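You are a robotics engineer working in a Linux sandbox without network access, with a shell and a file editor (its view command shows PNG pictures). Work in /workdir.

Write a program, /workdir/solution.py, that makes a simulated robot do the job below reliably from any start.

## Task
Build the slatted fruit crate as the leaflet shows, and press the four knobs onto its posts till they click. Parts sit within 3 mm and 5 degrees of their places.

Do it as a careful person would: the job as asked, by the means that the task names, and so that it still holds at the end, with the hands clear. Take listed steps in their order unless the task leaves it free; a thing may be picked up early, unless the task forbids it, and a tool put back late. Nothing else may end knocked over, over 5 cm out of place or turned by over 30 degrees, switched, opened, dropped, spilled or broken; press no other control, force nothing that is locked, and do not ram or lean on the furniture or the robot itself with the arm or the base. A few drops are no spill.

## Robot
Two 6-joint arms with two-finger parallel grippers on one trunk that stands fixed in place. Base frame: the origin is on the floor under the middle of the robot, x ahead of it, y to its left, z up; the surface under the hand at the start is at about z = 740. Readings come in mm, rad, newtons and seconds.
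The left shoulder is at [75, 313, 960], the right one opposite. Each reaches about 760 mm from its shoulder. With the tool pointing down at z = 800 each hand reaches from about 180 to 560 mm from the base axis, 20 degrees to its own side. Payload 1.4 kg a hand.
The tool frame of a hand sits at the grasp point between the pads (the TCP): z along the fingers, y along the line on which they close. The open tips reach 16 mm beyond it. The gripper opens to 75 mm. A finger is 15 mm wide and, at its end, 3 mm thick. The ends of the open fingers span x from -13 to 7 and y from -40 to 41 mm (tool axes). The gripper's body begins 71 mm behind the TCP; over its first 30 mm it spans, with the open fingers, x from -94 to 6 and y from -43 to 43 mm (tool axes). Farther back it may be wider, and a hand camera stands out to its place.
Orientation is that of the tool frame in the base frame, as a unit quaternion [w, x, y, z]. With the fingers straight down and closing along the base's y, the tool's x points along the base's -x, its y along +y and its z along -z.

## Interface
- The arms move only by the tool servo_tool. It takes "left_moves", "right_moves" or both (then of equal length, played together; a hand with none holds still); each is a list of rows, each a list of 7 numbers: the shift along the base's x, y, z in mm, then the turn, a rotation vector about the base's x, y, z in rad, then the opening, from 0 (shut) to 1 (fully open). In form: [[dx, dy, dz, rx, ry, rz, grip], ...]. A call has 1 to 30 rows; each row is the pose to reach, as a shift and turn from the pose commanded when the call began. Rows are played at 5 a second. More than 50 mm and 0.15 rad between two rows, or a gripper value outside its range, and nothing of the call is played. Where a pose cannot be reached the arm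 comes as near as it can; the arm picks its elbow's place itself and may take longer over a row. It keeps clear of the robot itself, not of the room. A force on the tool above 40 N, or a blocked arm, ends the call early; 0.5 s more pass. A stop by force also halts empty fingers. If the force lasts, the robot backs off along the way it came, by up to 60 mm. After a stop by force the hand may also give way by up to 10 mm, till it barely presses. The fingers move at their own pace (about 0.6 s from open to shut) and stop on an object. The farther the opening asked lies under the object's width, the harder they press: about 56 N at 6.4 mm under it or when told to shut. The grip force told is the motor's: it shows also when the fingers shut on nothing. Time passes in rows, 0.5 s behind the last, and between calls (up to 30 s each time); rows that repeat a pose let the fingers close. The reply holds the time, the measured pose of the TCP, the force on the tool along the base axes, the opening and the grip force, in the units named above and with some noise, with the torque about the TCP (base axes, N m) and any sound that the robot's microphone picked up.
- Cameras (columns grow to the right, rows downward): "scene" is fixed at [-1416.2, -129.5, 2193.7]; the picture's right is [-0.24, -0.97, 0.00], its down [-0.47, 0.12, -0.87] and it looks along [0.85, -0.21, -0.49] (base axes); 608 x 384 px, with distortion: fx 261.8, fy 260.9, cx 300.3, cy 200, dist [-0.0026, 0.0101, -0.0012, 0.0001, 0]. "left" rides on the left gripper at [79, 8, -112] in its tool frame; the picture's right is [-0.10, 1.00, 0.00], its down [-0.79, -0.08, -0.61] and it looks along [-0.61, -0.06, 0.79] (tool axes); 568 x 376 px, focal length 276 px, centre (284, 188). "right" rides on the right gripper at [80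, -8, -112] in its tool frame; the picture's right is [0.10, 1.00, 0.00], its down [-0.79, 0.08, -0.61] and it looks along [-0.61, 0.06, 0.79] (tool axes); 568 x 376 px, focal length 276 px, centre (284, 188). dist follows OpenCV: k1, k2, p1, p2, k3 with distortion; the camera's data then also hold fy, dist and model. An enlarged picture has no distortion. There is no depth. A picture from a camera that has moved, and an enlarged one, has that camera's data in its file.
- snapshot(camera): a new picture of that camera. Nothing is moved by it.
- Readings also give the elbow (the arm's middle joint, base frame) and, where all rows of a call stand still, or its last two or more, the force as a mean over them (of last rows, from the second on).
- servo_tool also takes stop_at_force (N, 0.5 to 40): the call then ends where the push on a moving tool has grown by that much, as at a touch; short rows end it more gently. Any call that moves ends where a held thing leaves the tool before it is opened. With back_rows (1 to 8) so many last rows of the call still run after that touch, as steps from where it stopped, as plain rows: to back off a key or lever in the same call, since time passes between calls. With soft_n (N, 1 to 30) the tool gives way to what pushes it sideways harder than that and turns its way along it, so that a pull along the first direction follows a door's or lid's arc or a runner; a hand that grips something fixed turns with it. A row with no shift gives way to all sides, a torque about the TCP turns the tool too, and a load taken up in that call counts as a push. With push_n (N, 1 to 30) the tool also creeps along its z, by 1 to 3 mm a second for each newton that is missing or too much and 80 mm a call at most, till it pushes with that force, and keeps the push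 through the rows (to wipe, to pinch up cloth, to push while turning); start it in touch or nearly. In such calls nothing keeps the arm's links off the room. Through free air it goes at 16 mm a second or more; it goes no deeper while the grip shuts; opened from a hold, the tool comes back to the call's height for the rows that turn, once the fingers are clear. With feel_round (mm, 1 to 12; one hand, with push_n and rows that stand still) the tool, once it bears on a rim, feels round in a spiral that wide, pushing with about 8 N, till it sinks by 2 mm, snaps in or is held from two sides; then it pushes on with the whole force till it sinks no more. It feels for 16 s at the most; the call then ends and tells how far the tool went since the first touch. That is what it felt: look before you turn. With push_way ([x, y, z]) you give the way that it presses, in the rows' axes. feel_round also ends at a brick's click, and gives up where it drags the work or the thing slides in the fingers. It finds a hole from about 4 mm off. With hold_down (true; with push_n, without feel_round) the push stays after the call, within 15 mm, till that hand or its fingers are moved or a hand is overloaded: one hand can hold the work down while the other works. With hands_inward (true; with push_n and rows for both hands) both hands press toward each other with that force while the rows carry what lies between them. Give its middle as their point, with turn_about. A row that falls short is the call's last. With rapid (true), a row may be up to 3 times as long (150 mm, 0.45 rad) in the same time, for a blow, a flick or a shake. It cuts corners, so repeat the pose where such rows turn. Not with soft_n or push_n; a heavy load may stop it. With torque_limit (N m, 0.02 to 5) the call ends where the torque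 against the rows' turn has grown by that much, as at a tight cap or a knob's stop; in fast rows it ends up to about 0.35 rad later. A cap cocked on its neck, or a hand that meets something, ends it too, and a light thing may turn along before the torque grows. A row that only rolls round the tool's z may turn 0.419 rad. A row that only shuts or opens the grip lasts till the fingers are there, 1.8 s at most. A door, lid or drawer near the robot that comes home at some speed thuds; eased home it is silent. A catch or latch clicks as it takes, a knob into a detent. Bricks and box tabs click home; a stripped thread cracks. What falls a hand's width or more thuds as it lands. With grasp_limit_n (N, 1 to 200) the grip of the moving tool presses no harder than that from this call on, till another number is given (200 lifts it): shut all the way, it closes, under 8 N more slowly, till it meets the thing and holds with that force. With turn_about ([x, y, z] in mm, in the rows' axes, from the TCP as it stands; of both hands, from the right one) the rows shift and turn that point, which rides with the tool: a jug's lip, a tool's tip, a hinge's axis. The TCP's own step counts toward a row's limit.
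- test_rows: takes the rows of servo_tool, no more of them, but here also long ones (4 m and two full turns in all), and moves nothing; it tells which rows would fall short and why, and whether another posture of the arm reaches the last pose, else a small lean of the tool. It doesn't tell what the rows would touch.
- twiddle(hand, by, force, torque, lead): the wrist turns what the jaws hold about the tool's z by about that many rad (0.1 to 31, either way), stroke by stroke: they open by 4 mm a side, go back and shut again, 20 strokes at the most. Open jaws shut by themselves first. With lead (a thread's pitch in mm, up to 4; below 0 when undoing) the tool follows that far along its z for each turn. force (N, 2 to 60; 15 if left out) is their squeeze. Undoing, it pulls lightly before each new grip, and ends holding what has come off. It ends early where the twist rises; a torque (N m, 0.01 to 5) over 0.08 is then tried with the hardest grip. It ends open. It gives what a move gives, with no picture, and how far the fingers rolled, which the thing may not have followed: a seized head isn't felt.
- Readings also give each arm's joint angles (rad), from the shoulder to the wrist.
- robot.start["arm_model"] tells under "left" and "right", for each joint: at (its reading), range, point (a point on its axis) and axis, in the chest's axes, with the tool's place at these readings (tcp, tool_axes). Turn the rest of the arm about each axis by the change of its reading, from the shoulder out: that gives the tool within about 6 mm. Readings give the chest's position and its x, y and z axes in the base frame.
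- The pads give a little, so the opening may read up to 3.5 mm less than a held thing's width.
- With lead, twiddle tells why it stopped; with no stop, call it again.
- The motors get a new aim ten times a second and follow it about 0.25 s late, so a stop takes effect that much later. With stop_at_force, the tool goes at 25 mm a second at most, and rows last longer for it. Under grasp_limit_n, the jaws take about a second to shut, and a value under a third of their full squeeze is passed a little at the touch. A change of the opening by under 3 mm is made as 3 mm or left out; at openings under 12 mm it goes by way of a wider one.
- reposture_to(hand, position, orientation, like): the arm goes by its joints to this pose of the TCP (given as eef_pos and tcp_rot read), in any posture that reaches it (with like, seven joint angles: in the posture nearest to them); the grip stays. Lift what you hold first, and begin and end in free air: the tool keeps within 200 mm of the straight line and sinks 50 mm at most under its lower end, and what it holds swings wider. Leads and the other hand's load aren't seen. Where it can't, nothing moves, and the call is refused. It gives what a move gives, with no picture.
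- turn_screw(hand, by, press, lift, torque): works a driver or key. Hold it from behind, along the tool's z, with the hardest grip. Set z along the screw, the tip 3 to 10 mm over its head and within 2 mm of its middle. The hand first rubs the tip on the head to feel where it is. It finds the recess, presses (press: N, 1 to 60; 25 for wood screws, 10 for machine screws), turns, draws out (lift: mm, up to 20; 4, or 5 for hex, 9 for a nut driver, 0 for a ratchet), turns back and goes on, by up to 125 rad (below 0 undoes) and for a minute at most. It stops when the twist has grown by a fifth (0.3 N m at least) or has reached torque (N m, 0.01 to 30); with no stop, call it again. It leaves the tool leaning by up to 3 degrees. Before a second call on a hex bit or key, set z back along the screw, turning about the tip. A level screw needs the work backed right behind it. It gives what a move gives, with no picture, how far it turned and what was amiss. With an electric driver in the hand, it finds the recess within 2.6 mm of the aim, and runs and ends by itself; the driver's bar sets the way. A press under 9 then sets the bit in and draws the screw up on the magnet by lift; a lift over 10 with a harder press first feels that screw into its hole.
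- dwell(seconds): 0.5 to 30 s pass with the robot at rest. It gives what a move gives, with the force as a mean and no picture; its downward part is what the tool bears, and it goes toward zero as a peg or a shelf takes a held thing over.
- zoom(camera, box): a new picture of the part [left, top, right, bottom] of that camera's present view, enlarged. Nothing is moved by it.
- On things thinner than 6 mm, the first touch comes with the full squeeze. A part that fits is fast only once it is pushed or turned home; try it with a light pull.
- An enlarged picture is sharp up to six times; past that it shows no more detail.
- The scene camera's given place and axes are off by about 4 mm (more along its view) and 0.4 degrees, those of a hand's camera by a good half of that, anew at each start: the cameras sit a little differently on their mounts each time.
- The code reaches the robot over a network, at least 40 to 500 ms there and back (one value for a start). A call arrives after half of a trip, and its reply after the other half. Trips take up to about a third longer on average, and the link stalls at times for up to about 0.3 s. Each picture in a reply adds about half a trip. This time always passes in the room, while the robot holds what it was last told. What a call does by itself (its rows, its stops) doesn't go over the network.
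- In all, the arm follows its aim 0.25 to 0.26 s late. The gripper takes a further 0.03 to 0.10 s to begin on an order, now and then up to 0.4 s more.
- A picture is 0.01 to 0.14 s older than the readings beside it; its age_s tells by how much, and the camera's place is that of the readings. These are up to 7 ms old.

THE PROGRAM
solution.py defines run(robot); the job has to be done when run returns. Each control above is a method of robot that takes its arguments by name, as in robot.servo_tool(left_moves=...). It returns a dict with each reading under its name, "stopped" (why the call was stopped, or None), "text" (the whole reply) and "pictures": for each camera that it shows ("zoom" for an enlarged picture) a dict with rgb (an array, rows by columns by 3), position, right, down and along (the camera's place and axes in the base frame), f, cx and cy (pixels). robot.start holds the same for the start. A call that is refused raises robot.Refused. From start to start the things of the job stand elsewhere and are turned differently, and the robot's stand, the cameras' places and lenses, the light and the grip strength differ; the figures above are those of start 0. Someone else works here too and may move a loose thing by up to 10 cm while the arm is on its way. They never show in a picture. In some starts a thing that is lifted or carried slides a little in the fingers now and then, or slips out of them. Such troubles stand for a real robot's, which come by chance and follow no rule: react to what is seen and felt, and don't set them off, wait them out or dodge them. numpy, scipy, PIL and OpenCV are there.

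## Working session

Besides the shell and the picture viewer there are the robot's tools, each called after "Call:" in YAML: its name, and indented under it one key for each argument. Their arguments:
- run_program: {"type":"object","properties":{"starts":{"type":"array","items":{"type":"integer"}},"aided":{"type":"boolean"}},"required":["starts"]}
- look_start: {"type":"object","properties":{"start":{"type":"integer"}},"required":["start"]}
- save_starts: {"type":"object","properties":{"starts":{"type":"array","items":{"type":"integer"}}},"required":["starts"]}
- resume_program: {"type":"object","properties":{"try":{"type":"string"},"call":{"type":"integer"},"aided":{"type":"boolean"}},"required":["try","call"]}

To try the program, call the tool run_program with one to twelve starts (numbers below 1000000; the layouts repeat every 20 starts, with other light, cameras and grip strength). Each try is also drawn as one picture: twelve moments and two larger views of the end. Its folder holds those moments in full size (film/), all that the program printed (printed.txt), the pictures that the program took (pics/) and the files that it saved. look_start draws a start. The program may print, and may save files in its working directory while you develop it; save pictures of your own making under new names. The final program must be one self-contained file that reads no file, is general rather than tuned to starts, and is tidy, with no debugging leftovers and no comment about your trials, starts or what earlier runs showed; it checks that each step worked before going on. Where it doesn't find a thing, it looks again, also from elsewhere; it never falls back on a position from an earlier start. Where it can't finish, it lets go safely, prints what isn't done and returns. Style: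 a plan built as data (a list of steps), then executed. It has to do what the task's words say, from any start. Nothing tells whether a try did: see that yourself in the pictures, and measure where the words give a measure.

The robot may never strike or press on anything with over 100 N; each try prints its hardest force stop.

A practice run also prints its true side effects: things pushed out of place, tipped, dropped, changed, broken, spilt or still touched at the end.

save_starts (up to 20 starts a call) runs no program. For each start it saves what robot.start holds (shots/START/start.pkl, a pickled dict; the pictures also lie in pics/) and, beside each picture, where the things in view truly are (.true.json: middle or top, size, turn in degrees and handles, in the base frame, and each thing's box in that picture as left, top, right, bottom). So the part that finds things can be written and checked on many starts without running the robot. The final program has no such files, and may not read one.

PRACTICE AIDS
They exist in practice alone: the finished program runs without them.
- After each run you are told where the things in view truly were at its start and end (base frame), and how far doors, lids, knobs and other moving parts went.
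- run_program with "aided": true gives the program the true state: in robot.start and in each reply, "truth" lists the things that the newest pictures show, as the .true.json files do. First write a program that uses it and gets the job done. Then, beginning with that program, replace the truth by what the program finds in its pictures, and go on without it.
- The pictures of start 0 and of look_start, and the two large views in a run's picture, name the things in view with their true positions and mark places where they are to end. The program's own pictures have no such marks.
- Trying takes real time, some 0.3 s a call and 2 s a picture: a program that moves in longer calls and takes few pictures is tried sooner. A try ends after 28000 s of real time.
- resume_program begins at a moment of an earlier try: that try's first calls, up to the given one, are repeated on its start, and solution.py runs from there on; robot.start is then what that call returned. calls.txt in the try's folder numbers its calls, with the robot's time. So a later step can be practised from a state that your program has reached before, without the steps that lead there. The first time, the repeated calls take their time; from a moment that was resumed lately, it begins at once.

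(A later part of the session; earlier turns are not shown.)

Call:
run_program:
  starts: [601,602,603,604,606,607,608,609,610,611,612,614]

```text
start 601: the program ran to its end; ended at 878 s after 544 calls; force stops 0; side effects: none; picture: runs/020_start601/film.png
truly, at the start (base frame, mm): crate floor middle [560.0, -30.0, 809.0], turned 89.0 degrees; short plain slat middle [555.0, 130.0, 749.0], turned 0.0 degrees; short plain slat middle [516.0, 173.0, 749.0], turned 1.0 degrees; long plain slat middle [610.0, -393.0, 749.0], turned 3.0 degrees; long plain slat middle [542.0, -226.0, 749.0], turned 6.0 degrees; short plain slat middle [569.0, 243.0, 749.0], turned -5.0 degrees; short plain slat middle [540.0, 300.0, 749.0], turned 4.0 degrees; long red slat middle [543.0, -290.0, 749.0], turned 2.0 degrees; long red slat middle [524.0, -456.0, 749.0], turned -2.0 degrees; short plain slat middle [450.0, 480.0, 749.0], turned -174.0 degrees; short plain slat middle [637.0, 412.0, 749.0], turned -9.0 degrees; long green slat middle [534.0, -559.0, 749.0], turned 153.0 degrees; long green slat middle [520.0, -338.0, 749.0], turned 0.0 degrees; corner knob middle [369.0, 87.0, 752.0], turned 78.0 degrees; corner knob middle [360.0, -7.0, 752.0], turned 10.0 degrees; corner knob middle [385.0, 215.0, 752.0], turned -14.0 degrees
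truly, at the end (base frame, mm): crate floor middle [446.0, -21.0, 809.0], turned 74.0 degrees; short plain slat middle [415.0, -130.0, 801.0], turned -16.0 degrees; short plain slat middle [478.0, 91.0, 765.0], turned -16.0 degrees; long plain slat middle [370.0, 1.0, 783.0], turned 74.0 degrees; long plain slat middle [523.0, -43.0, 783.0], turned 74.0 degrees; short plain slat middle [414.0, -131.0, 765.0], turned -16.0 degrees; short plain slat middle [478.0, 89.0, 801.0], turned -16.0 degrees; long red slat middle [523.0, -43.0, 819.0], turned 74.0 degrees; long red slat middle [370.0, 1.0, 819.0], turned 74.0 degrees; short plain slat middle [478.0, 90.0, 837.0], turned 164.0 degrees; short plain slat middle [414.0, -131.0, 837.0], turned -16.0 degrees; long green slat middle [370.0, 1.0, 855.0], turned -106.0 degrees; long green slat middle [523.0, -43.0, 855.0], turned 74.0 degrees; corner knob middle [492.0, -153.0, 877.0], turned 37.0 degrees; corner knob middle [555.0, 68.0, 877.0], turned -25.0 degrees; corner knob middle [338.0, -109.0, 877.0], turned -166.0 degrees
The crate is built.
calls 544 cpu 116 sim 878

start 602: the program ran to its end; ended at 958 s after 585 calls; force stops 0; side effects: none; picture: runs/020_start602/film.png
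truly, at the start (base frame, mm): crate floor middle [471.0, -201.0, 809.0], turned -174.0 degrees; short plain slat middle [439.0, -42.0, 749.0], turned 173.0 degrees; short plain slat middle [505.0, 59.0, 749.0], turned -24.0 degrees; long plain slat middle [435.0, -500.0, 749.0], turned 1.0 degrees; long plain slat middle [477.0, -334.0, 749.0], turned 1.0 degrees; short plain slat middle [513.0, 140.0, 749.0], turned -2.0 degrees; short plain slat middle [511.0, 199.0, 749.0], turned -1.0 degrees; long red slat middle [397.0, -393.0, 749.0], turned -177.0 degrees; long red slat middle [481.0, -547.0, 749.0], turned -1.0 degrees; short plain slat middle [486.0, 248.0, 749.0], turned 3.0 degrees; short plain slat middle [386.0, 385.0, 749.0], turned 128.0 degrees; long green slat middle [456.0, -639.0, 749.0], turned 176.0 degrees; long green slat middle [477.0, -452.0, 749.0], turned -3.0 degrees; corner knob middle [354.0, 160.0, 752.0], turned -4.0 degrees; corner knob middle [363.0, 70.0, 752.0], turned 107.0 degrees; corner knob middle [311.0, -5.0, 752.0], turned 132.0 degrees
truly, at the end (base frame, mm): crate floor middle [452.0, -81.0, 809.0], turned -137.0 degrees; short plain slat middle [536.0, -4.0, 801.0], turned -47.0 degrees; short plain slat middle [369.0, -160.0, 837.0], turned -47.0 degrees; long plain slat middle [398.0, -23.0, 783.0], turned 43.0 degrees; long plain slat middle [508.0, -140.0, 783.0], turned 43.0 degrees; short plain slat middle [536.0, -3.0, 765.0], turned -47.0 degrees; short plain slat middle [369.0, -159.0, 765.0], turned -47.0 degrees; long red slat middle [507.0, -140.0, 819.0], turned -137.0 degrees; long red slat middle [399.0, -23.0, 819.0], turned 43.0 degrees; short plain slat middle [369.0, -160.0, 801.0], turned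 -47.0 degrees; short plain slat middle [536.0, -4.0, 837.0], turned 133.0 degrees; long green slat middle [398.0, -24.0, 855.0], turned -137.0 degrees; long green slat middle [507.0, -140.0, 855.0], turned 43.0 degrees; corner knob middle [314.0, -101.0, 877.0], turned -13.0 degrees; corner knob middle [423.0, -218.0, 877.0], turned 70.0 degrees; corner knob middle [591.0, -61.0, 877.0], turned 107.0 degrees
The crate is built.
calls 585 cpu 150 sim 958

start 603: the program ran to its end; ended at 3568 s after 1696 calls; force stops 0; side effects: none; picture: runs/020_start603/film.png
truly, at the start (base frame, mm): crate floor middle [437.0, -171.0, 809.0], turned 10.0 degrees; short plain slat middle [329.0, 8.0, 749.0], turned -13.0 degrees; short plain slat middle [410.0, 71.0, 749.0], turned 0.0 degrees; long plain slat middle [494.0, -500.0, 749.0], turned -180.0 degrees; long plain slat middle [498.0, -339.0, 749.0], turned 10.0 degrees; short plain slat middle [333.0, 136.0, 749.0], turned -4.0 degrees; short plain slat middle [338.0, 198.0, 749.0], turned -1.0 degrees; long red slat middle [210.0, -293.0, 749.0], turned -99.0 degrees; long red slat middle [352.0, -562.0, 749.0], turned -10.0 degrees; short plain slat middle [435.0, 252.0, 749.0], turned -1.0 degrees; short plain slat middle [286.0, 363.0, 749.0], turned -27.0 degrees; long green slat middle [334.0, -680.0, 749.0], turned -9.0 degrees; long green slat middle [495.0, -431.0, 749.0], turned -170.0 degrees; corner knob middle [251.0, -110.0, 752.0], turned 97.0 degrees; corner knob middle [278.0, 73.0, 752.0], turned 3.0 degrees; corner knob middle [490.0, 401.0, 752.0], turned 83.0 degrees
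truly, at the end (base frame, mm): crate floor middle [451.0, 14.0, 809.0], turned 29.0 degrees; short plain slat middle [351.0, -41.0, 765.0], turned -61.0 degrees; short plain slat middle [351.0, -41.0, 801.0], turned -61.0 degrees; long plain slat middle [411.0, 84.0, 783.0], turned -151.0 degrees; long plain slat middle [489.0, -55.0, 783.0], turned 29.0 degrees; short plain slat middle [551.0, 70.0, 837.0], turned -61.0 degrees; short plain slat middle [551.0, 70.0, 765.0], turned -61.0 degrees; long red slat middle [489.0, -56.0, 819.0], turned -151.0 degrees; long red slat middle [412.0, 84.0, 819.0], turned 29.0 degrees; short plain slat middle [551.0, 70.0, 801.0], turned -61.0 degrees; short plain slat middle [350.0, -42.0, 837.0], turned -61.0 degrees; long green slat middle [412.0, 83.0, 855.0], turned 29.0 degrees; long green slat middle [489.0, -55.0, 855.0], turned -151.0 degrees; corner knob middle [311.0, 29.0, 877.0], turned 108.0 degrees; corner knob middle [590.0, 0.0, 877.0], turned 35.0 degrees; corner knob middle [512.0, 140.0, 877.0], turned 133.0 degrees
The crate is built.
calls 1696 cpu 892 sim 3568

start 604: the program ran to its end; ended at 754 s after 558 calls; force stops 0; side effects: none; picture: runs/020_start604/film.png
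truly, at the start (base frame, mm): crate floor middle [530.0, 2.0, 809.0], turned -92.0 degrees; short plain slat middle [530.0, 181.0, 749.0], turned -2.0 degrees; short plain slat middle [552.0, 239.0, 749.0], turned 2.0 degrees; long plain slat middle [625.0, -285.0, 749.0], turned 0.0 degrees; long plain slat middle [602.0, -163.0, 749.0], turned 180.0 degrees; short plain slat middle [555.0, 288.0, 749.0], turned 0.0 degrees; short plain slat middle [566.0, 349.0, 749.0], turned -4.0 degrees; long red slat middle [500.0, -229.0, 749.0], turned 6.0 degrees; long red slat middle [461.0, -354.0, 749.0], turned -13.0 degrees; short plain slat middle [549.0, 411.0, 749.0], turned -5.0 degrees; short plain slat middle [423.0, 546.0, 749.0], turned 20.0 degrees; long green slat middle [578.0, -429.0, 749.0], turned -2.0 degrees; long green slat middle [469.0, -515.0, 749.0], turned -180.0 degrees; corner knob middle [409.0, 309.0, 752.0], turned 157.0 degrees; corner knob middle [408.0, 405.0, 752.0], turned -129.0 degrees; corner knob middle [349.0, 16.0, 752.0], turned 179.0 degrees
truly, at the end (base frame, mm): crate floor middle [421.0, 49.0, 809.0], turned -96.0 degrees; short plain slat middle [434.0, 163.0, 837.0], turned -6.0 degrees; short plain slat middle [433.0, 164.0, 765.0], turned -6.0 degrees; long plain slat middle [342.0, 57.0, 783.0], turned 84.0 degrees; long plain slat middle [502.0, 41.0, 783.0], turned -96.0 degrees; short plain slat middle [409.0, -64.0, 765.0], turned -6.0 degrees; short plain slat middle [432.0, 163.0, 801.0], turned -6.0 degrees; long red slat middle [500.0, 41.0, 819.0], turned 84.0 degrees; long red slat middle [342.0, 57.0, 819.0], turned 84.0 degrees; short plain slat middle [409.0, -64.0, 801.0], turned -6.0 degrees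; short plain slat middle [410.0, -65.0, 837.0], turned -6.0 degrees; long green slat middle [500.0, 41.0, 855.0], turned 84.0 degrees; long green slat middle [342.0, 57.0, 855.0], turned -96.0 degrees; corner knob middle [489.0, -73.0, 877.0], turned 114.0 degrees; corner knob middle [354.0, 172.0, 877.0], turned -172.0 degrees; corner knob middle [513.0, 156.0, 877.0], turned -155.0 degrees
The crate is built.
calls 558 cpu 115 sim 754

start 606: the program ran to its end; ended at 1018 s after 535 calls; force stops 0; side effects: none; picture: runs/020_start606/film.png
truly, at the start (base frame, mm): crate floor middle [560.0, 10.0, 809.0], turned -81.0 degrees; short plain slat middle [574.0, 188.0, 749.0], turned 3.0 degrees; short plain slat middle [541.0, 240.0, 749.0], turned 3.0 degrees; long plain slat middle [533.0, -346.0, 749.0], turned 1.0 degrees; long plain slat middle [494.0, -192.0, 749.0], turned -1.0 degrees; short plain slat middle [523.0, 301.0, 749.0], turned -1.0 degrees; short plain slat middle [555.0, 342.0, 749.0], turned 0.0 degrees; long red slat middle [520.0, -234.0, 749.0], turned 0.0 degrees; long red slat middle [516.0, -412.0, 749.0], turned 0.0 degrees; short plain slat middle [626.0, 394.0, 749.0], turned 4.0 degrees; short plain slat middle [586.0, 524.0, 749.0], turned 51.0 degrees; long green slat middle [506.0, -502.0, 749.0], turned -11.0 degrees; long green slat middle [550.0, -284.0, 749.0], turned 1.0 degrees; corner knob middle [343.0, 83.0, 752.0], turned -28.0 degrees; corner knob middle [364.0, -12.0, 752.0], turned 97.0 degrees; corner knob middle [377.0, 356.0, 752.0], turned -175.0 degrees
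truly, at the end (base frame, mm): crate floor middle [478.0, 4.0, 809.0], turned -112.0 degrees; short plain slat middle [521.0, 111.0, 765.0], turned -22.0 degrees; short plain slat middle [435.0, -102.0, 765.0], turned -22.0 degrees; long plain slat middle [404.0, 33.0, 783.0], turned 68.0 degrees; long plain slat middle [553.0, -27.0, 783.0], turned 68.0 degrees; short plain slat middle [521.0, 111.0, 801.0], turned -22.0 degrees; short plain slat middle [435.0, -102.0, 801.0], turned -22.0 degrees; long red slat middle [552.0, -27.0, 819.0], turned 68.0 degrees; long red slat middle [404.0, 33.0, 819.0], turned 68.0 degrees; short plain slat middle [521.0, 110.0, 837.0], turned -22.0 degrees; short plain slat middle [436.0, -103.0, 837.0], turned -22.0 degrees; long green slat middle [404.0, 33.0, 855.0], turned 68.0 degrees; long green slat middle [553.0, -26.0, 855.0], turned 68.0 degrees; corner knob middle [595.0, 81.0, 877.0], turned -9.0 degrees; corner knob middle [509.0, -133.0, 877.0], turned 61.0 degrees; corner knob middle [447.0, 140.0, 877.0], turned -162.0 degrees
The crate is built.
calls 535 cpu 127 sim 1018

start 607: the program ran to its end; ended at 988 s after 566 calls; force stops 0; side effects: none; picture: runs/020_start607/film.png
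truly, at the start (base frame, mm): crate floor middle [477.0, -198.0, 809.0], turned 176.0 degrees; short plain slat middle [526.0, -6.0, 749.0], turned 174.0 degrees; short plain slat middle [544.0, 67.0, 749.0], turned -8.0 degrees; long plain slat middle [483.0, -496.0, 749.0], turned -3.0 degrees; long plain slat middle [447.0, -336.0, 749.0], turned -2.0 degrees; short plain slat middle [579.0, 137.0, 749.0], turned -8.0 degrees; short plain slat middle [548.0, 192.0, 749.0], turned 1.0 degrees; long red slat middle [528.0, -391.0, 749.0], turned 0.0 degrees; long red slat middle [470.0, -546.0, 749.0], turned 0.0 degrees; short plain slat middle [546.0, 243.0, 749.0], turned 1.0 degrees; short plain slat middle [415.0, 316.0, 749.0], turned 1.0 degrees; long green slat middle [569.0, -610.0, 749.0], turned -177.0 degrees; long green slat middle [488.0, -439.0, 749.0], turned 2.0 degrees; corner knob middle [331.0, 236.0, 752.0], turned -100.0 degrees; corner knob middle [639.0, 372.0, 752.0], turned -49.0 degrees; corner knob middle [405.0, 84.0, 752.0], turned -11.0 degrees
truly, at the end (base frame, mm): crate floor middle [435.0, -101.0, 809.0], turned -138.0 degrees; short plain slat middle [521.0, -25.0, 765.0], turned 131.0 degrees; short plain slat middle [350.0, -178.0, 837.0], turned -48.0 degrees; long plain slat middle [383.0, -42.0, 783.0], turned 42.0 degrees; long plain slat middle [489.0, -160.0, 783.0], turned 42.0 degrees; short plain slat middle [350.0, -178.0, 765.0], turned -48.0 degrees; short plain slat middle [521.0, -25.0, 801.0], turned -48.0 degrees; long red slat middle [489.0, -161.0, 819.0], turned 42.0 degrees; long red slat middle [382.0, -42.0, 819.0], turned 42.0 degrees; short plain slat middle [349.0, -177.0, 801.0], turned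 -48.0 degrees; short plain slat middle [521.0, -25.0, 837.0], turned -48.0 degrees; long green slat middle [382.0, -42.0, 855.0], turned -138.0 degrees; long green slat middle [488.0, -162.0, 855.0], turned 42.0 degrees; corner knob middle [468.0, 35.0, 877.0], turned -118.0 degrees; corner knob middle [296.0, -118.0, 877.0], turned -116.0 degrees; corner knob middle [403.0, -238.0, 877.0], turned -49.0 degrees
The crate is built.
calls 566 cpu 136 sim 988

start 608: the program ran to its end; ended at 849 s after 609 calls; force stops 0; side effects: none; picture: runs/020_start608/film.png
truly, at the start (base frame, mm): crate floor middle [556.0, 114.0, 809.0], turned 110.0 degrees; short plain slat middle [347.0, 221.0, 749.0], turned -91.0 degrees; short plain slat middle [496.0, 325.0, 749.0], turned -7.0 degrees; long plain slat middle [464.0, -245.0, 749.0], turned 1.0 degrees; long plain slat middle [457.0, -69.0, 749.0], turned 0.0 degrees; short plain slat middle [495.0, 390.0, 749.0], turned 2.0 degrees; short plain slat middle [505.0, 442.0, 749.0], turned 0.0 degrees; long red slat middle [435.0, -140.0, 749.0], turned -3.0 degrees; long red slat middle [453.0, -332.0, 749.0], turned -7.0 degrees; short plain slat middle [515.0, 507.0, 749.0], turned -12.0 degrees; short plain slat middle [500.0, 634.0, 749.0], turned 147.0 degrees; long green slat middle [459.0, -447.0, 749.0], turned 164.0 degrees; long green slat middle [470.0, -188.0, 749.0], turned 0.0 degrees; corner knob middle [322.0, -21.0, 752.0], turned -144.0 degrees; corner knob middle [368.0, 33.0, 752.0], turned 138.0 degrees; corner knob middle [314.0, 88.0, 752.0], turned 13.0 degrees
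truly, at the end (base frame, mm): crate floor middle [415.0, 152.0, 809.0], turned 65.0 degrees; short plain slat middle [367.0, 48.0, 801.0], turned 155.0 degrees; short plain slat middle [463.0, 255.0, 765.0], turned -25.0 degrees; long plain slat middle [343.0, 185.0, 783.0], turned 65.0 degrees; long plain slat middle [488.0, 119.0, 783.0], turned 66.0 degrees; short plain slat middle [367.0, 48.0, 765.0], turned -25.0 degrees; short plain slat middle [463.0, 256.0, 801.0], turned -25.0 degrees; long red slat middle [343.0, 185.0, 819.0], turned 65.0 degrees; long red slat middle [487.0, 118.0, 819.0], turned 65.0 degrees; short plain slat middle [463.0, 256.0, 837.0], turned -24.0 degrees; short plain slat middle [367.0, 47.0, 837.0], turned 155.0 degrees; long green slat middle [342.0, 184.0, 855.0], turned -115.0 degrees; long green slat middle [487.0, 118.0, 855.0], turned 65.0 degrees; corner knob middle [294.0, 80.0, 877.0], turned 34.0 degrees
The crate is built.
calls 609 cpu 135 sim 849

start 609: the program ran to its end; ended at 731 s after 539 calls; force stops 0; side effects: none; picture: runs/020_start609/film.png
truly, at the start (base frame, mm): crate floor middle [543.0, -109.0, 809.0], turned -99.0 degrees; short plain slat middle [390.0, -93.0, 749.0], turned 81.0 degrees; short plain slat middle [564.0, 110.0, 749.0], turned -24.0 degrees; long plain slat middle [530.0, -428.0, 749.0], turned 180.0 degrees; long plain slat middle [520.0, -280.0, 749.0], turned 0.0 degrees; short plain slat middle [553.0, 194.0, 749.0], turned 4.0 degrees; short plain slat middle [577.0, 248.0, 749.0], turned 1.0 degrees; long red slat middle [495.0, -333.0, 749.0], turned -4.0 degrees; long red slat middle [670.0, -523.0, 749.0], turned -6.0 degrees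; short plain slat middle [580.0, 298.0, 749.0], turned 5.0 degrees; short plain slat middle [555.0, 350.0, 749.0], turned 0.0 degrees; long green slat middle [630.0, -616.0, 749.0], turned -179.0 degrees; long green slat middle [520.0, -388.0, 749.0], turned 0.0 degrees; corner knob middle [414.0, 385.0, 752.0], turned 26.0 degrees; corner knob middle [398.0, 104.0, 752.0], turned -147.0 degrees; corner knob middle [592.0, 413.0, 752.0], turned -109.0 degrees
truly, at the end (base frame, mm): crate floor middle [461.0, -82.0, 809.0], turned -127.0 degrees; short plain slat middle [391.0, -172.0, 801.0], turned 142.0 degrees; short plain slat middle [530.0, 10.0, 765.0], turned -38.0 degrees; long plain slat middle [398.0, -33.0, 783.0], turned -127.0 degrees; long plain slat middle [524.0, -131.0, 783.0], turned 53.0 degrees; short plain slat middle [391.0, -172.0, 765.0], turned -37.0 degrees; short plain slat middle [531.0, 9.0, 801.0], turned -37.0 degrees; long red slat middle [525.0, -131.0, 819.0], turned 52.0 degrees; long red slat middle [397.0, -34.0, 819.0], turned 52.0 degrees; short plain slat middle [531.0, 9.0, 837.0], turned -37.0 degrees; short plain slat middle [390.0, -173.0, 837.0], turned -37.0 degrees; long green slat middle [398.0, -32.0, 855.0], turned -127.0 degrees; long green slat middle [524.0, -131.0, 855.0], turned 52.0 degrees; corner knob middle [467.0, 58.0, 877.0], turned 73.0 degrees; corner knob middle [594.0, -39.0, 877.0], turned -171.0 degrees; corner knob middle [327.0, -124.0, 877.0], turned 180.0 degrees
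The crate is built.
calls 539 cpu 116 sim 731

start 610: the program ran to its end; ended at 868 s after 631 calls; force stops 0; side effects: none; picture: runs/020_start610/film.png
truly, at the start (base frame, mm): crate floor middle [623.0, -83.0, 809.0], turned 175.0 degrees; short plain slat middle [662.0, 107.0, 749.0], turned 23.0 degrees; short plain slat middle [439.0, 80.0, 749.0], turned 80.0 degrees; long plain slat middle [555.0, -386.0, 749.0], turned -2.0 degrees; long plain slat middle [521.0, -219.0, 749.0], turned 1.0 degrees; short plain slat middle [536.0, 215.0, 749.0], turned 0.0 degrees; short plain slat middle [626.0, 285.0, 749.0], turned -8.0 degrees; long red slat middle [489.0, -285.0, 749.0], turned 6.0 degrees; long red slat middle [496.0, -470.0, 749.0], turned -4.0 degrees; short plain slat middle [610.0, 385.0, 749.0], turned 17.0 degrees; short plain slat middle [569.0, 504.0, 749.0], turned 22.0 degrees; long green slat middle [526.0, -595.0, 749.0], turned 145.0 degrees; long green slat middle [520.0, -338.0, 749.0], turned 0.0 degrees; corner knob middle [504.0, 53.0, 752.0], turned 134.0 degrees; corner knob middle [408.0, 411.0, 752.0], turned -120.0 degrees; corner knob middle [477.0, 343.0, 752.0], turned 166.0 degrees
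truly, at the end (base frame, mm): crate floor middle [462.0, -9.0, 809.0], turned -125.0 degrees; short plain slat middle [529.0, 85.0, 837.0], turned -35.0 degrees; short plain slat middle [396.0, -103.0, 765.0], turned 145.0 degrees; long plain slat middle [397.0, 36.0, 783.0], turned 55.0 degrees; long plain slat middle [527.0, -56.0, 783.0], turned 55.0 degrees; short plain slat middle [528.0, 84.0, 765.0], turned -35.0 degrees; short plain slat middle [527.0, 85.0, 801.0], turned -35.0 degrees; long red slat middle [527.0, -55.0, 819.0], turned 55.0 degrees; long red slat middle [397.0, 36.0, 819.0], turned 55.0 degrees; short plain slat middle [396.0, -103.0, 801.0], turned -35.0 degrees; short plain slat middle [396.0, -103.0, 837.0], turned -35.0 degrees; long green slat middle [397.0, 36.0, 855.0], turned -125.0 degrees; long green slat middle [527.0, -56.0, 855.0], turned 55.0 degrees; corner knob middle [462.0, -149.0, 877.0], turned 60.0 degrees; corner knob middle [331.0, -57.0, 877.0], turned -99.0 degrees; corner knob middle [463.0, 131.0, 877.0], turned -131.0 degrees
The crate is built.
calls 631 cpu 151 sim 868

start 611: the program ran to its end; ended at 836 s after 618 calls; force stops 0; side effects: none; picture: runs/020_start611/film.png
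truly, at the start (base frame, mm): crate floor middle [640.0, -109.0, 809.0], turned 1.0 degrees; short plain slat middle [482.0, 147.0, 749.0], turned -81.0 degrees; short plain slat middle [596.0, 139.0, 749.0], turned -87.0 degrees; long plain slat middle [470.0, -392.0, 749.0], turned 0.0 degrees; long plain slat middle [470.0, -230.0, 749.0], turned 0.0 degrees; short plain slat middle [385.0, -52.0, 749.0], turned -86.0 degrees; short plain slat middle [308.0, 182.0, 749.0], turned 94.0 degrees; long red slat middle [487.0, -280.0, 749.0], turned 1.0 degrees; long red slat middle [406.0, -449.0, 749.0], turned 173.0 degrees; short plain slat middle [523.0, 487.0, 749.0], turned -8.0 degrees; short plain slat middle [487.0, 378.0, 749.0], turned 0.0 degrees; long green slat middle [547.0, -545.0, 749.0], turned 17.0 degrees; long green slat middle [446.0, -325.0, 749.0], turned -1.0 degrees; corner knob middle [411.0, 204.0, 752.0], turned 163.0 degrees; corner knob middle [292.0, 424.0, 752.0], turned -37.0 degrees; corner knob middle [452.0, 289.0, 752.0], turned 35.0 degrees
truly, at the end (base frame, mm): crate floor middle [425.0, -9.0, 809.0], turned 37.0 degrees; short plain slat middle [334.0, -79.0, 765.0], turned -53.0 degrees; short plain slat middle [333.0, -79.0, 801.0], turned -53.0 degrees; long plain slat middle [377.0, 55.0, 783.0], turned 37.0 degrees; long plain slat middle [473.0, -72.0, 783.0], turned 37.0 degrees; short plain slat middle [516.0, 61.0, 801.0], turned -53.0 degrees; short plain slat middle [517.0, 60.0, 765.0], turned 127.0 degrees; long red slat middle [474.0, -73.0, 819.0], turned 37.0 degrees; long red slat middle [377.0, 55.0, 819.0], turned -143.0 degrees; short plain slat middle [334.0, -78.0, 837.0], turned -53.0 degrees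; short plain slat middle [517.0, 60.0, 837.0], turned -53.0 degrees; long green slat middle [376.0, 54.0, 855.0], turned 37.0 degrees; long green slat middle [473.0, -73.0, 855.0], turned 37.0 degrees; corner knob middle [285.0, -14.0, 877.0], turned 101.0 degrees; corner knob middle [468.0, 124.0, 877.0], turned 3.0 degrees; corner knob middle [565.0, -3.0, 877.0], turned 5.0 degrees
The crate is built.
calls 618 cpu 143 sim 836

start 612: the program ran to its end; ended at 801 s after 553 calls; force stops 0; side effects: none; picture: runs/020_start612/film.png
truly, at the start (base frame, mm): crate floor middle [578.0, 14.0, 809.0], turned 2.0 degrees; short plain slat middle [541.0, 157.0, 749.0], turned 8.0 degrees; short plain slat middle [581.0, 215.0, 749.0], turned -177.0 degrees; long plain slat middle [496.0, -334.0, 749.0], turned -1.0 degrees; long plain slat middle [604.0, -152.0, 749.0], turned 8.0 degrees; short plain slat middle [540.0, 281.0, 749.0], turned -11.0 degrees; short plain slat middle [541.0, 346.0, 749.0], turned -3.0 degrees; long red slat middle [575.0, -223.0, 749.0], turned 0.0 degrees; long red slat middle [555.0, -389.0, 749.0], turned 177.0 degrees; short plain slat middle [582.0, 397.0, 749.0], turned 3.0 degrees; short plain slat middle [571.0, 461.0, 749.0], turned -4.0 degrees; long green slat middle [589.0, -452.0, 749.0], turned 2.0 degrees; long green slat middle [551.0, -280.0, 749.0], turned -5.0 degrees; corner knob middle [356.0, 400.0, 752.0], turned -67.0 degrees; corner knob middle [351.0, 81.0, 752.0], turned 39.0 degrees; corner knob middle [390.0, 222.0, 752.0], turned 118.0 degrees
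truly, at the end (base frame, mm): crate floor middle [466.0, 45.0, 809.0], turned 67.0 degrees; short plain slat middle [510.0, 151.0, 837.0], turned -23.0 degrees; short plain slat middle [421.0, -60.0, 837.0], turned 158.0 degrees; long plain slat middle [392.0, 75.0, 783.0], turned 68.0 degrees; long plain slat middle [540.0, 14.0, 783.0], turned 67.0 degrees; short plain slat middle [510.0, 152.0, 765.0], turned -22.0 degrees; short plain slat middle [422.0, -60.0, 765.0], turned -22.0 degrees; long red slat middle [539.0, 14.0, 819.0], turned 68.0 degrees; long red slat middle [392.0, 75.0, 819.0], turned -112.0 degrees; short plain slat middle [509.0, 152.0, 801.0], turned -22.0 degrees; short plain slat middle [421.0, -60.0, 801.0], turned -23.0 degrees; long green slat middle [392.0, 76.0, 855.0], turned 68.0 degrees; long green slat middle [539.0, 16.0, 855.0], turned 67.0 degrees; corner knob middle [436.0, 182.0, 877.0], turned -103.0 degrees; corner knob middle [496.0, -91.0, 877.0], turned 12.0 degrees; corner knob middle [584.0, 121.0, 877.0], turned 89.0 degrees
The crate is built.
calls 553 cpu 123 sim 801

start 614: the program ran to its end; ended at 915 s after 543 calls; force stops 0; side effects: none; picture: runs/020_start614/film.png
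truly, at the start (base frame, mm): crate floor middle [563.0, -49.0, 809.0], turned -3.0 degrees; short plain slat middle [555.0, 80.0, 749.0], turned 0.0 degrees; short plain slat middle [555.0, 134.0, 749.0], turned 0.0 degrees; long plain slat middle [490.0, -391.0, 749.0], turned -6.0 degrees; long plain slat middle [521.0, -288.0, 749.0], turned 2.0 degrees; short plain slat middle [546.0, 178.0, 749.0], turned -1.0 degrees; short plain slat middle [477.0, 233.0, 749.0], turned 4.0 degrees; long red slat middle [520.0, -334.0, 749.0], turned 0.0 degrees; long red slat middle [465.0, -469.0, 749.0], turned 1.0 degrees; short plain slat middle [496.0, 296.0, 749.0], turned 177.0 degrees; short plain slat middle [601.0, 427.0, 749.0], turned 4.0 degrees; long green slat middle [479.0, -656.0, 749.0], turned 165.0 degrees; long green slat middle [473.0, -220.0, 749.0], turned -1.0 degrees; corner knob middle [357.0, -147.0, 752.0], turned -110.0 degrees; corner knob middle [406.0, 137.0, 752.0], turned -83.0 degrees; corner knob middle [388.0, -26.0, 752.0], turned 163.0 degrees
truly, at the end (base frame, mm): crate floor middle [474.0, -79.0, 809.0], turned 45.0 degrees; short plain slat middle [555.0, 3.0, 837.0], turned -45.0 degrees; short plain slat middle [555.0, 2.0, 765.0], turned -45.0 degrees; long plain slat middle [418.0, -22.0, 783.0], turned 45.0 degrees; long plain slat middle [531.0, -134.0, 783.0], turned 45.0 degrees; short plain slat middle [394.0, -160.0, 765.0], turned -45.0 degrees; short plain slat middle [555.0, 2.0, 801.0], turned -45.0 degrees; long red slat middle [532.0, -135.0, 819.0], turned 45.0 degrees; long red slat middle [418.0, -22.0, 819.0], turned 45.0 degrees; short plain slat middle [392.0, -160.0, 801.0], turned 135.0 degrees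; short plain slat middle [394.0, -160.0, 837.0], turned -45.0 degrees; long green slat middle [417.0, -22.0, 855.0], turned -135.0 degrees; long green slat middle [530.0, -135.0, 855.0], turned 45.0 degrees; corner knob middle [416.0, -222.0, 752.0], turned -170.0 degrees; corner knob middle [721.0, -25.0, 752.0], turned -52.0 degrees; corner knob middle [324.0, 349.0, 752.0], turned -163.0 degrees
the knob slipped out of the fingers
Not done: four knobs; take the hands away
calls 543 cpu 132 sim 914
```

```bash
cd /workdir && cp -r src /tmp/src020 && grep -c . runs/020_*/notes.txt; tail -90 runs/020_start614/notes.txt | cut -c1-220
```

```text
runs/020_start601/notes.txt:409
runs/020_start602/notes.txt:468
runs/020_start603/notes.txt:1506
runs/020_start604/notes.txt:432
runs/020_start606/notes.txt:414
runs/020_start607/notes.txt:430
runs/020_start608/notes.txt:466
runs/020_start609/notes.txt:401
runs/020_start610/notes.txt:507
runs/020_start611/notes.txt:496
runs/020_start612/notes.txt:434
runs/020_start614/notes.txt:413
[426] short of the goal [ 2.22 14.87  2.77  0.04 -0.   -0.02]
[427]   look r [ 2.  10.1 -0.1] l99 l87
[429]   look r [0.  7.6 1.1] l98 l92
[431]   look r [-0.5  5.6  2.5] l99 l88
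[431]   at long green slat [ 0.5 -3.3  0.6] [-0.  -0.3 -0.2]
[435]   look r [-0.5  5.2  0.4] l96 l85
[436] short of the goal [ 3.21 13.82 -1.64  0.05 -0.   -0.  ]
[439]   look r [ 0.7  1.2 -0.6] c82 l100 l99 l85 s100 s79 k100 k100 k100
[441]   look r [ 0.9 -0.2 -1. ] c84 l98 l98 l88 s100 s77 k100 k100 k100
[441]   line up [-0.4 -0.9  1.9 -0.4 -1.7  1.7]
[443]   look r [ 0.3 -0.6  0.1] c82 l100 l99 l90 s100 s77 k100 k100 k100
[443]   line up [0.  0.1 2.5 0.1 1.1 1.6]
[445]   look r [ 0.7 -0.3 -0.3] c82 l100 l99 l88 s100 s80 k100 k100
[445] entered [ -1.    0.3 -11.8  -1.    0.7 -11.2] [3.  0.5 0.1] None
[446]   release 4 above the seat [ 6.   0.9 -0.8]
[449]   look r [ 0.6 -0.1 -0.5] c83 l99 l98 l86 s100 s81 k100 k100 k100
[449] seated long green slat [ 0.6 -0.7 -1.6] [ 0.5 -0.4  0. ] [396.2    0.99]
[449] take right long green slat [ 468. -637.  749.] hold [-73.   0.  10.] 0.0
[451] amiss {long green slat: array([399.35,   0.04])}
[451]   look r [ 1.4  1.7 -0.4] l100
[451] FAIL two long green slats: the long green slat is no longer where it was
[453] take right long green slat [ 466. -658.  749.] hold [-70.   0.  11.] 0.15
[455]   look r [ 1.5  1.6 -1.5] l100
[457]   look r [ 0.9  0.6 -0.8] l100
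[459]   look r [ 0.3 -0.1 -0.5] l100
[461]   look r [ 0.1 -0.4 -0.9] l100
[461]   at long green slat [ 0.6  2.  -0.3] [0.4 0.  0.1]
[464]   look r [-0. -0.  0.] l97
[468]   look r [ 2.   0.5 -1.5] c87 l99 l100 l100 s73 k100 k100 k100
[470]   look r [ 1.2 -1.  -0.1] c86 l99 l100 l100 s75 s95 k100 k100 k100
[470]   line up [0.8 1.2 4.4 0.8 2.1 4.6]
[472]   look r [ 0.  -0.2  0.1] c88 l99 l99 l100 s74 s100 k100 k100 k100
[472]   line up [0.7 0.7 4.7 0.7 0.7 4.9]
[474]   look r [ 0.8  0.1 -0.5] c85 l99 l99 l100 s77 k100 k100 k100
[474] entered [ -0.5  -0.1 -11.7  -0.5  -0.4 -10.4] [-0.4 -0.5  0.2] None
[475]   release 4 above the seat [-4.7 -3.1  0. ]
[478]   look r [ 1.3  0.2 -1.3] c82 l99 l99 l100 l93 s72 k100 k100 k100
[478] seated long green slat [ 0.7 -0.7  0.4] [ 0.4 -0.2  0. ] [412.24   0.99]
[478] take right knob [ 339. -251.  752.] hold [-3.  0.  9.] 0.6
[481]   odds [ 339. -251.  752.] [0. 0. 1.] 91
[481]   look r [ 1.9  5.6 -0.8] c62 l97 l98 l92 s85 s100 s87 s88 k100 k97 k100
[483]   odds [ 339. -251.  752.] [0. 0. 1.] 64
[483]   look r [2.3 3.2 0.2] c77 l100 l93 s87 s94 s100 k100 k100
[485]   look r [1.8 2.1 1. ] c72 l100 s98 s93 s98 k100 k97 k100
[485]   at knob [ 1.8  1.  -0.6] [ 0.2 -0.  -0. ]
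[487] FAIL four knobs: the fingers did not get the knob
[491]   found knob [ 401. -225.  752.] 180.0 [ 0.  0. -1.]
[491]   look r [ 0.4 -3.2 -1.7] c92 l96 l98 l99 s99 s100 s87 s100 s100 k91
[493]   look r [ 2.9 -1.  -1.7] c81 l96 l93 l93 l92 s93 s94 s98 s93 s78 k87
[495]   odds [ 402. -224.  752.] [ 0.  0. -1.] -1
[495]   look r [-5.9 10.8 -0. ] c74 l98 l84 l90 l99 s88 s92 s94 s81 k62
[497] amiss {knob: array([115.16,   0.43])}
[497]   odds [ 402. -222.  752.] [ 0. -0. -1.] -187
[497] stance [ 402. -222.  752.] [ 0. -0. -1.] -> [0. 0. 1.]
[497]   look r [ -1.  -10.6  -2.3] c69 l100 l97 l100 s96 k99
[497] take right knob [397. 138. 752.] hold [-3.  0.  9.] 0.6
[501]   odds [396. 138. 752.] [-0.  0.  1.] 97
[501]   look r [ 6.3 -2.5 -2.3] c94 l93 l100 s91 k100 k100 k100
[503]   odds [396. 138. 752.] [-0.  0.  1.] 60
[503]   look r [ 4.1 -0.7 -2. ] c94 l97 l83 s98 k100 k100 k100
[505]   odds [396. 138. 752.] [-0.  0.  1.] 73
[505]   look r [ 1.5 -0.6 -0. ] c98 l84 s97 k100 k100 k100
[507]   look r [ 2.3 -0.  -1.9] c99 k100 k100 k94
[507]   at knob [1.1 0.3 0.2] [-0.  -0.2 -0.2]
[510]   look r [ 2.3 -0.6 -2.6] c99 l86 s97 k100 k100
[514]   look r [ 0.5 -2.5  1.4] l95 s99
[516]   look r [ 0.9 -1.1  1.3] l97 s98
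[516]   line up [1.4 1.6 3.3]
[518]   look r [ 0.9 -1.3  0.2] l97 s99
[518]   line up [-0.   2.1  3.2]
[520]   look r [ 0.8 -0.5  0.9] l95 s98
[520]   line up [0.1 1.  2.2]
[521] stopped: stopped in row 4 (right hand): the held thing left the tool; the commanded pose is now the measured one ['heard: thud']
[521] lost at [599. -54. 887.]
[524] amiss {knob: array([97.49,  0.17])}
[524]   look r [ 0.9 -1.6  1.7] l98 s100 k51
[524] seated knob [ 0.  -1.3 20.2] [-6.2  1.1  0.3] [90.92  0.51]
[526] amiss {knob: array([92.53,  0.08])}
[526]   look r [-1.6  3.3 -1.1] l98 s100 k51
[526] seated knob [-1.5 -2.5 40.1] [-10.5  -4.7  -0.2] [94.67  0.51]
[528] amiss {knob: array([95.87,  0.15])}
[528]   look r [-0.1 -0.5 -1.3] c91 l96 s100 k73
[528] seated knob [ 2.1 -5.3 50.9] [-15.4 -14.6  -1. ] [78.89  0.73]
[528] FAIL four knobs: the knob has missed its posts
[530] FAIL four knobs: the knob cannot be taken off the posts
[532] FAIL four knobs: the knob cannot be taken off the posts
[534] FAIL four knobs: the knob cannot be taken off the posts
[536] FAIL four knobs: the knob cannot be taken off the posts
[538] FAIL four knobs: the knob cannot be taken off the posts
[540] FAIL four knobs: the knob cannot be taken off the posts
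```

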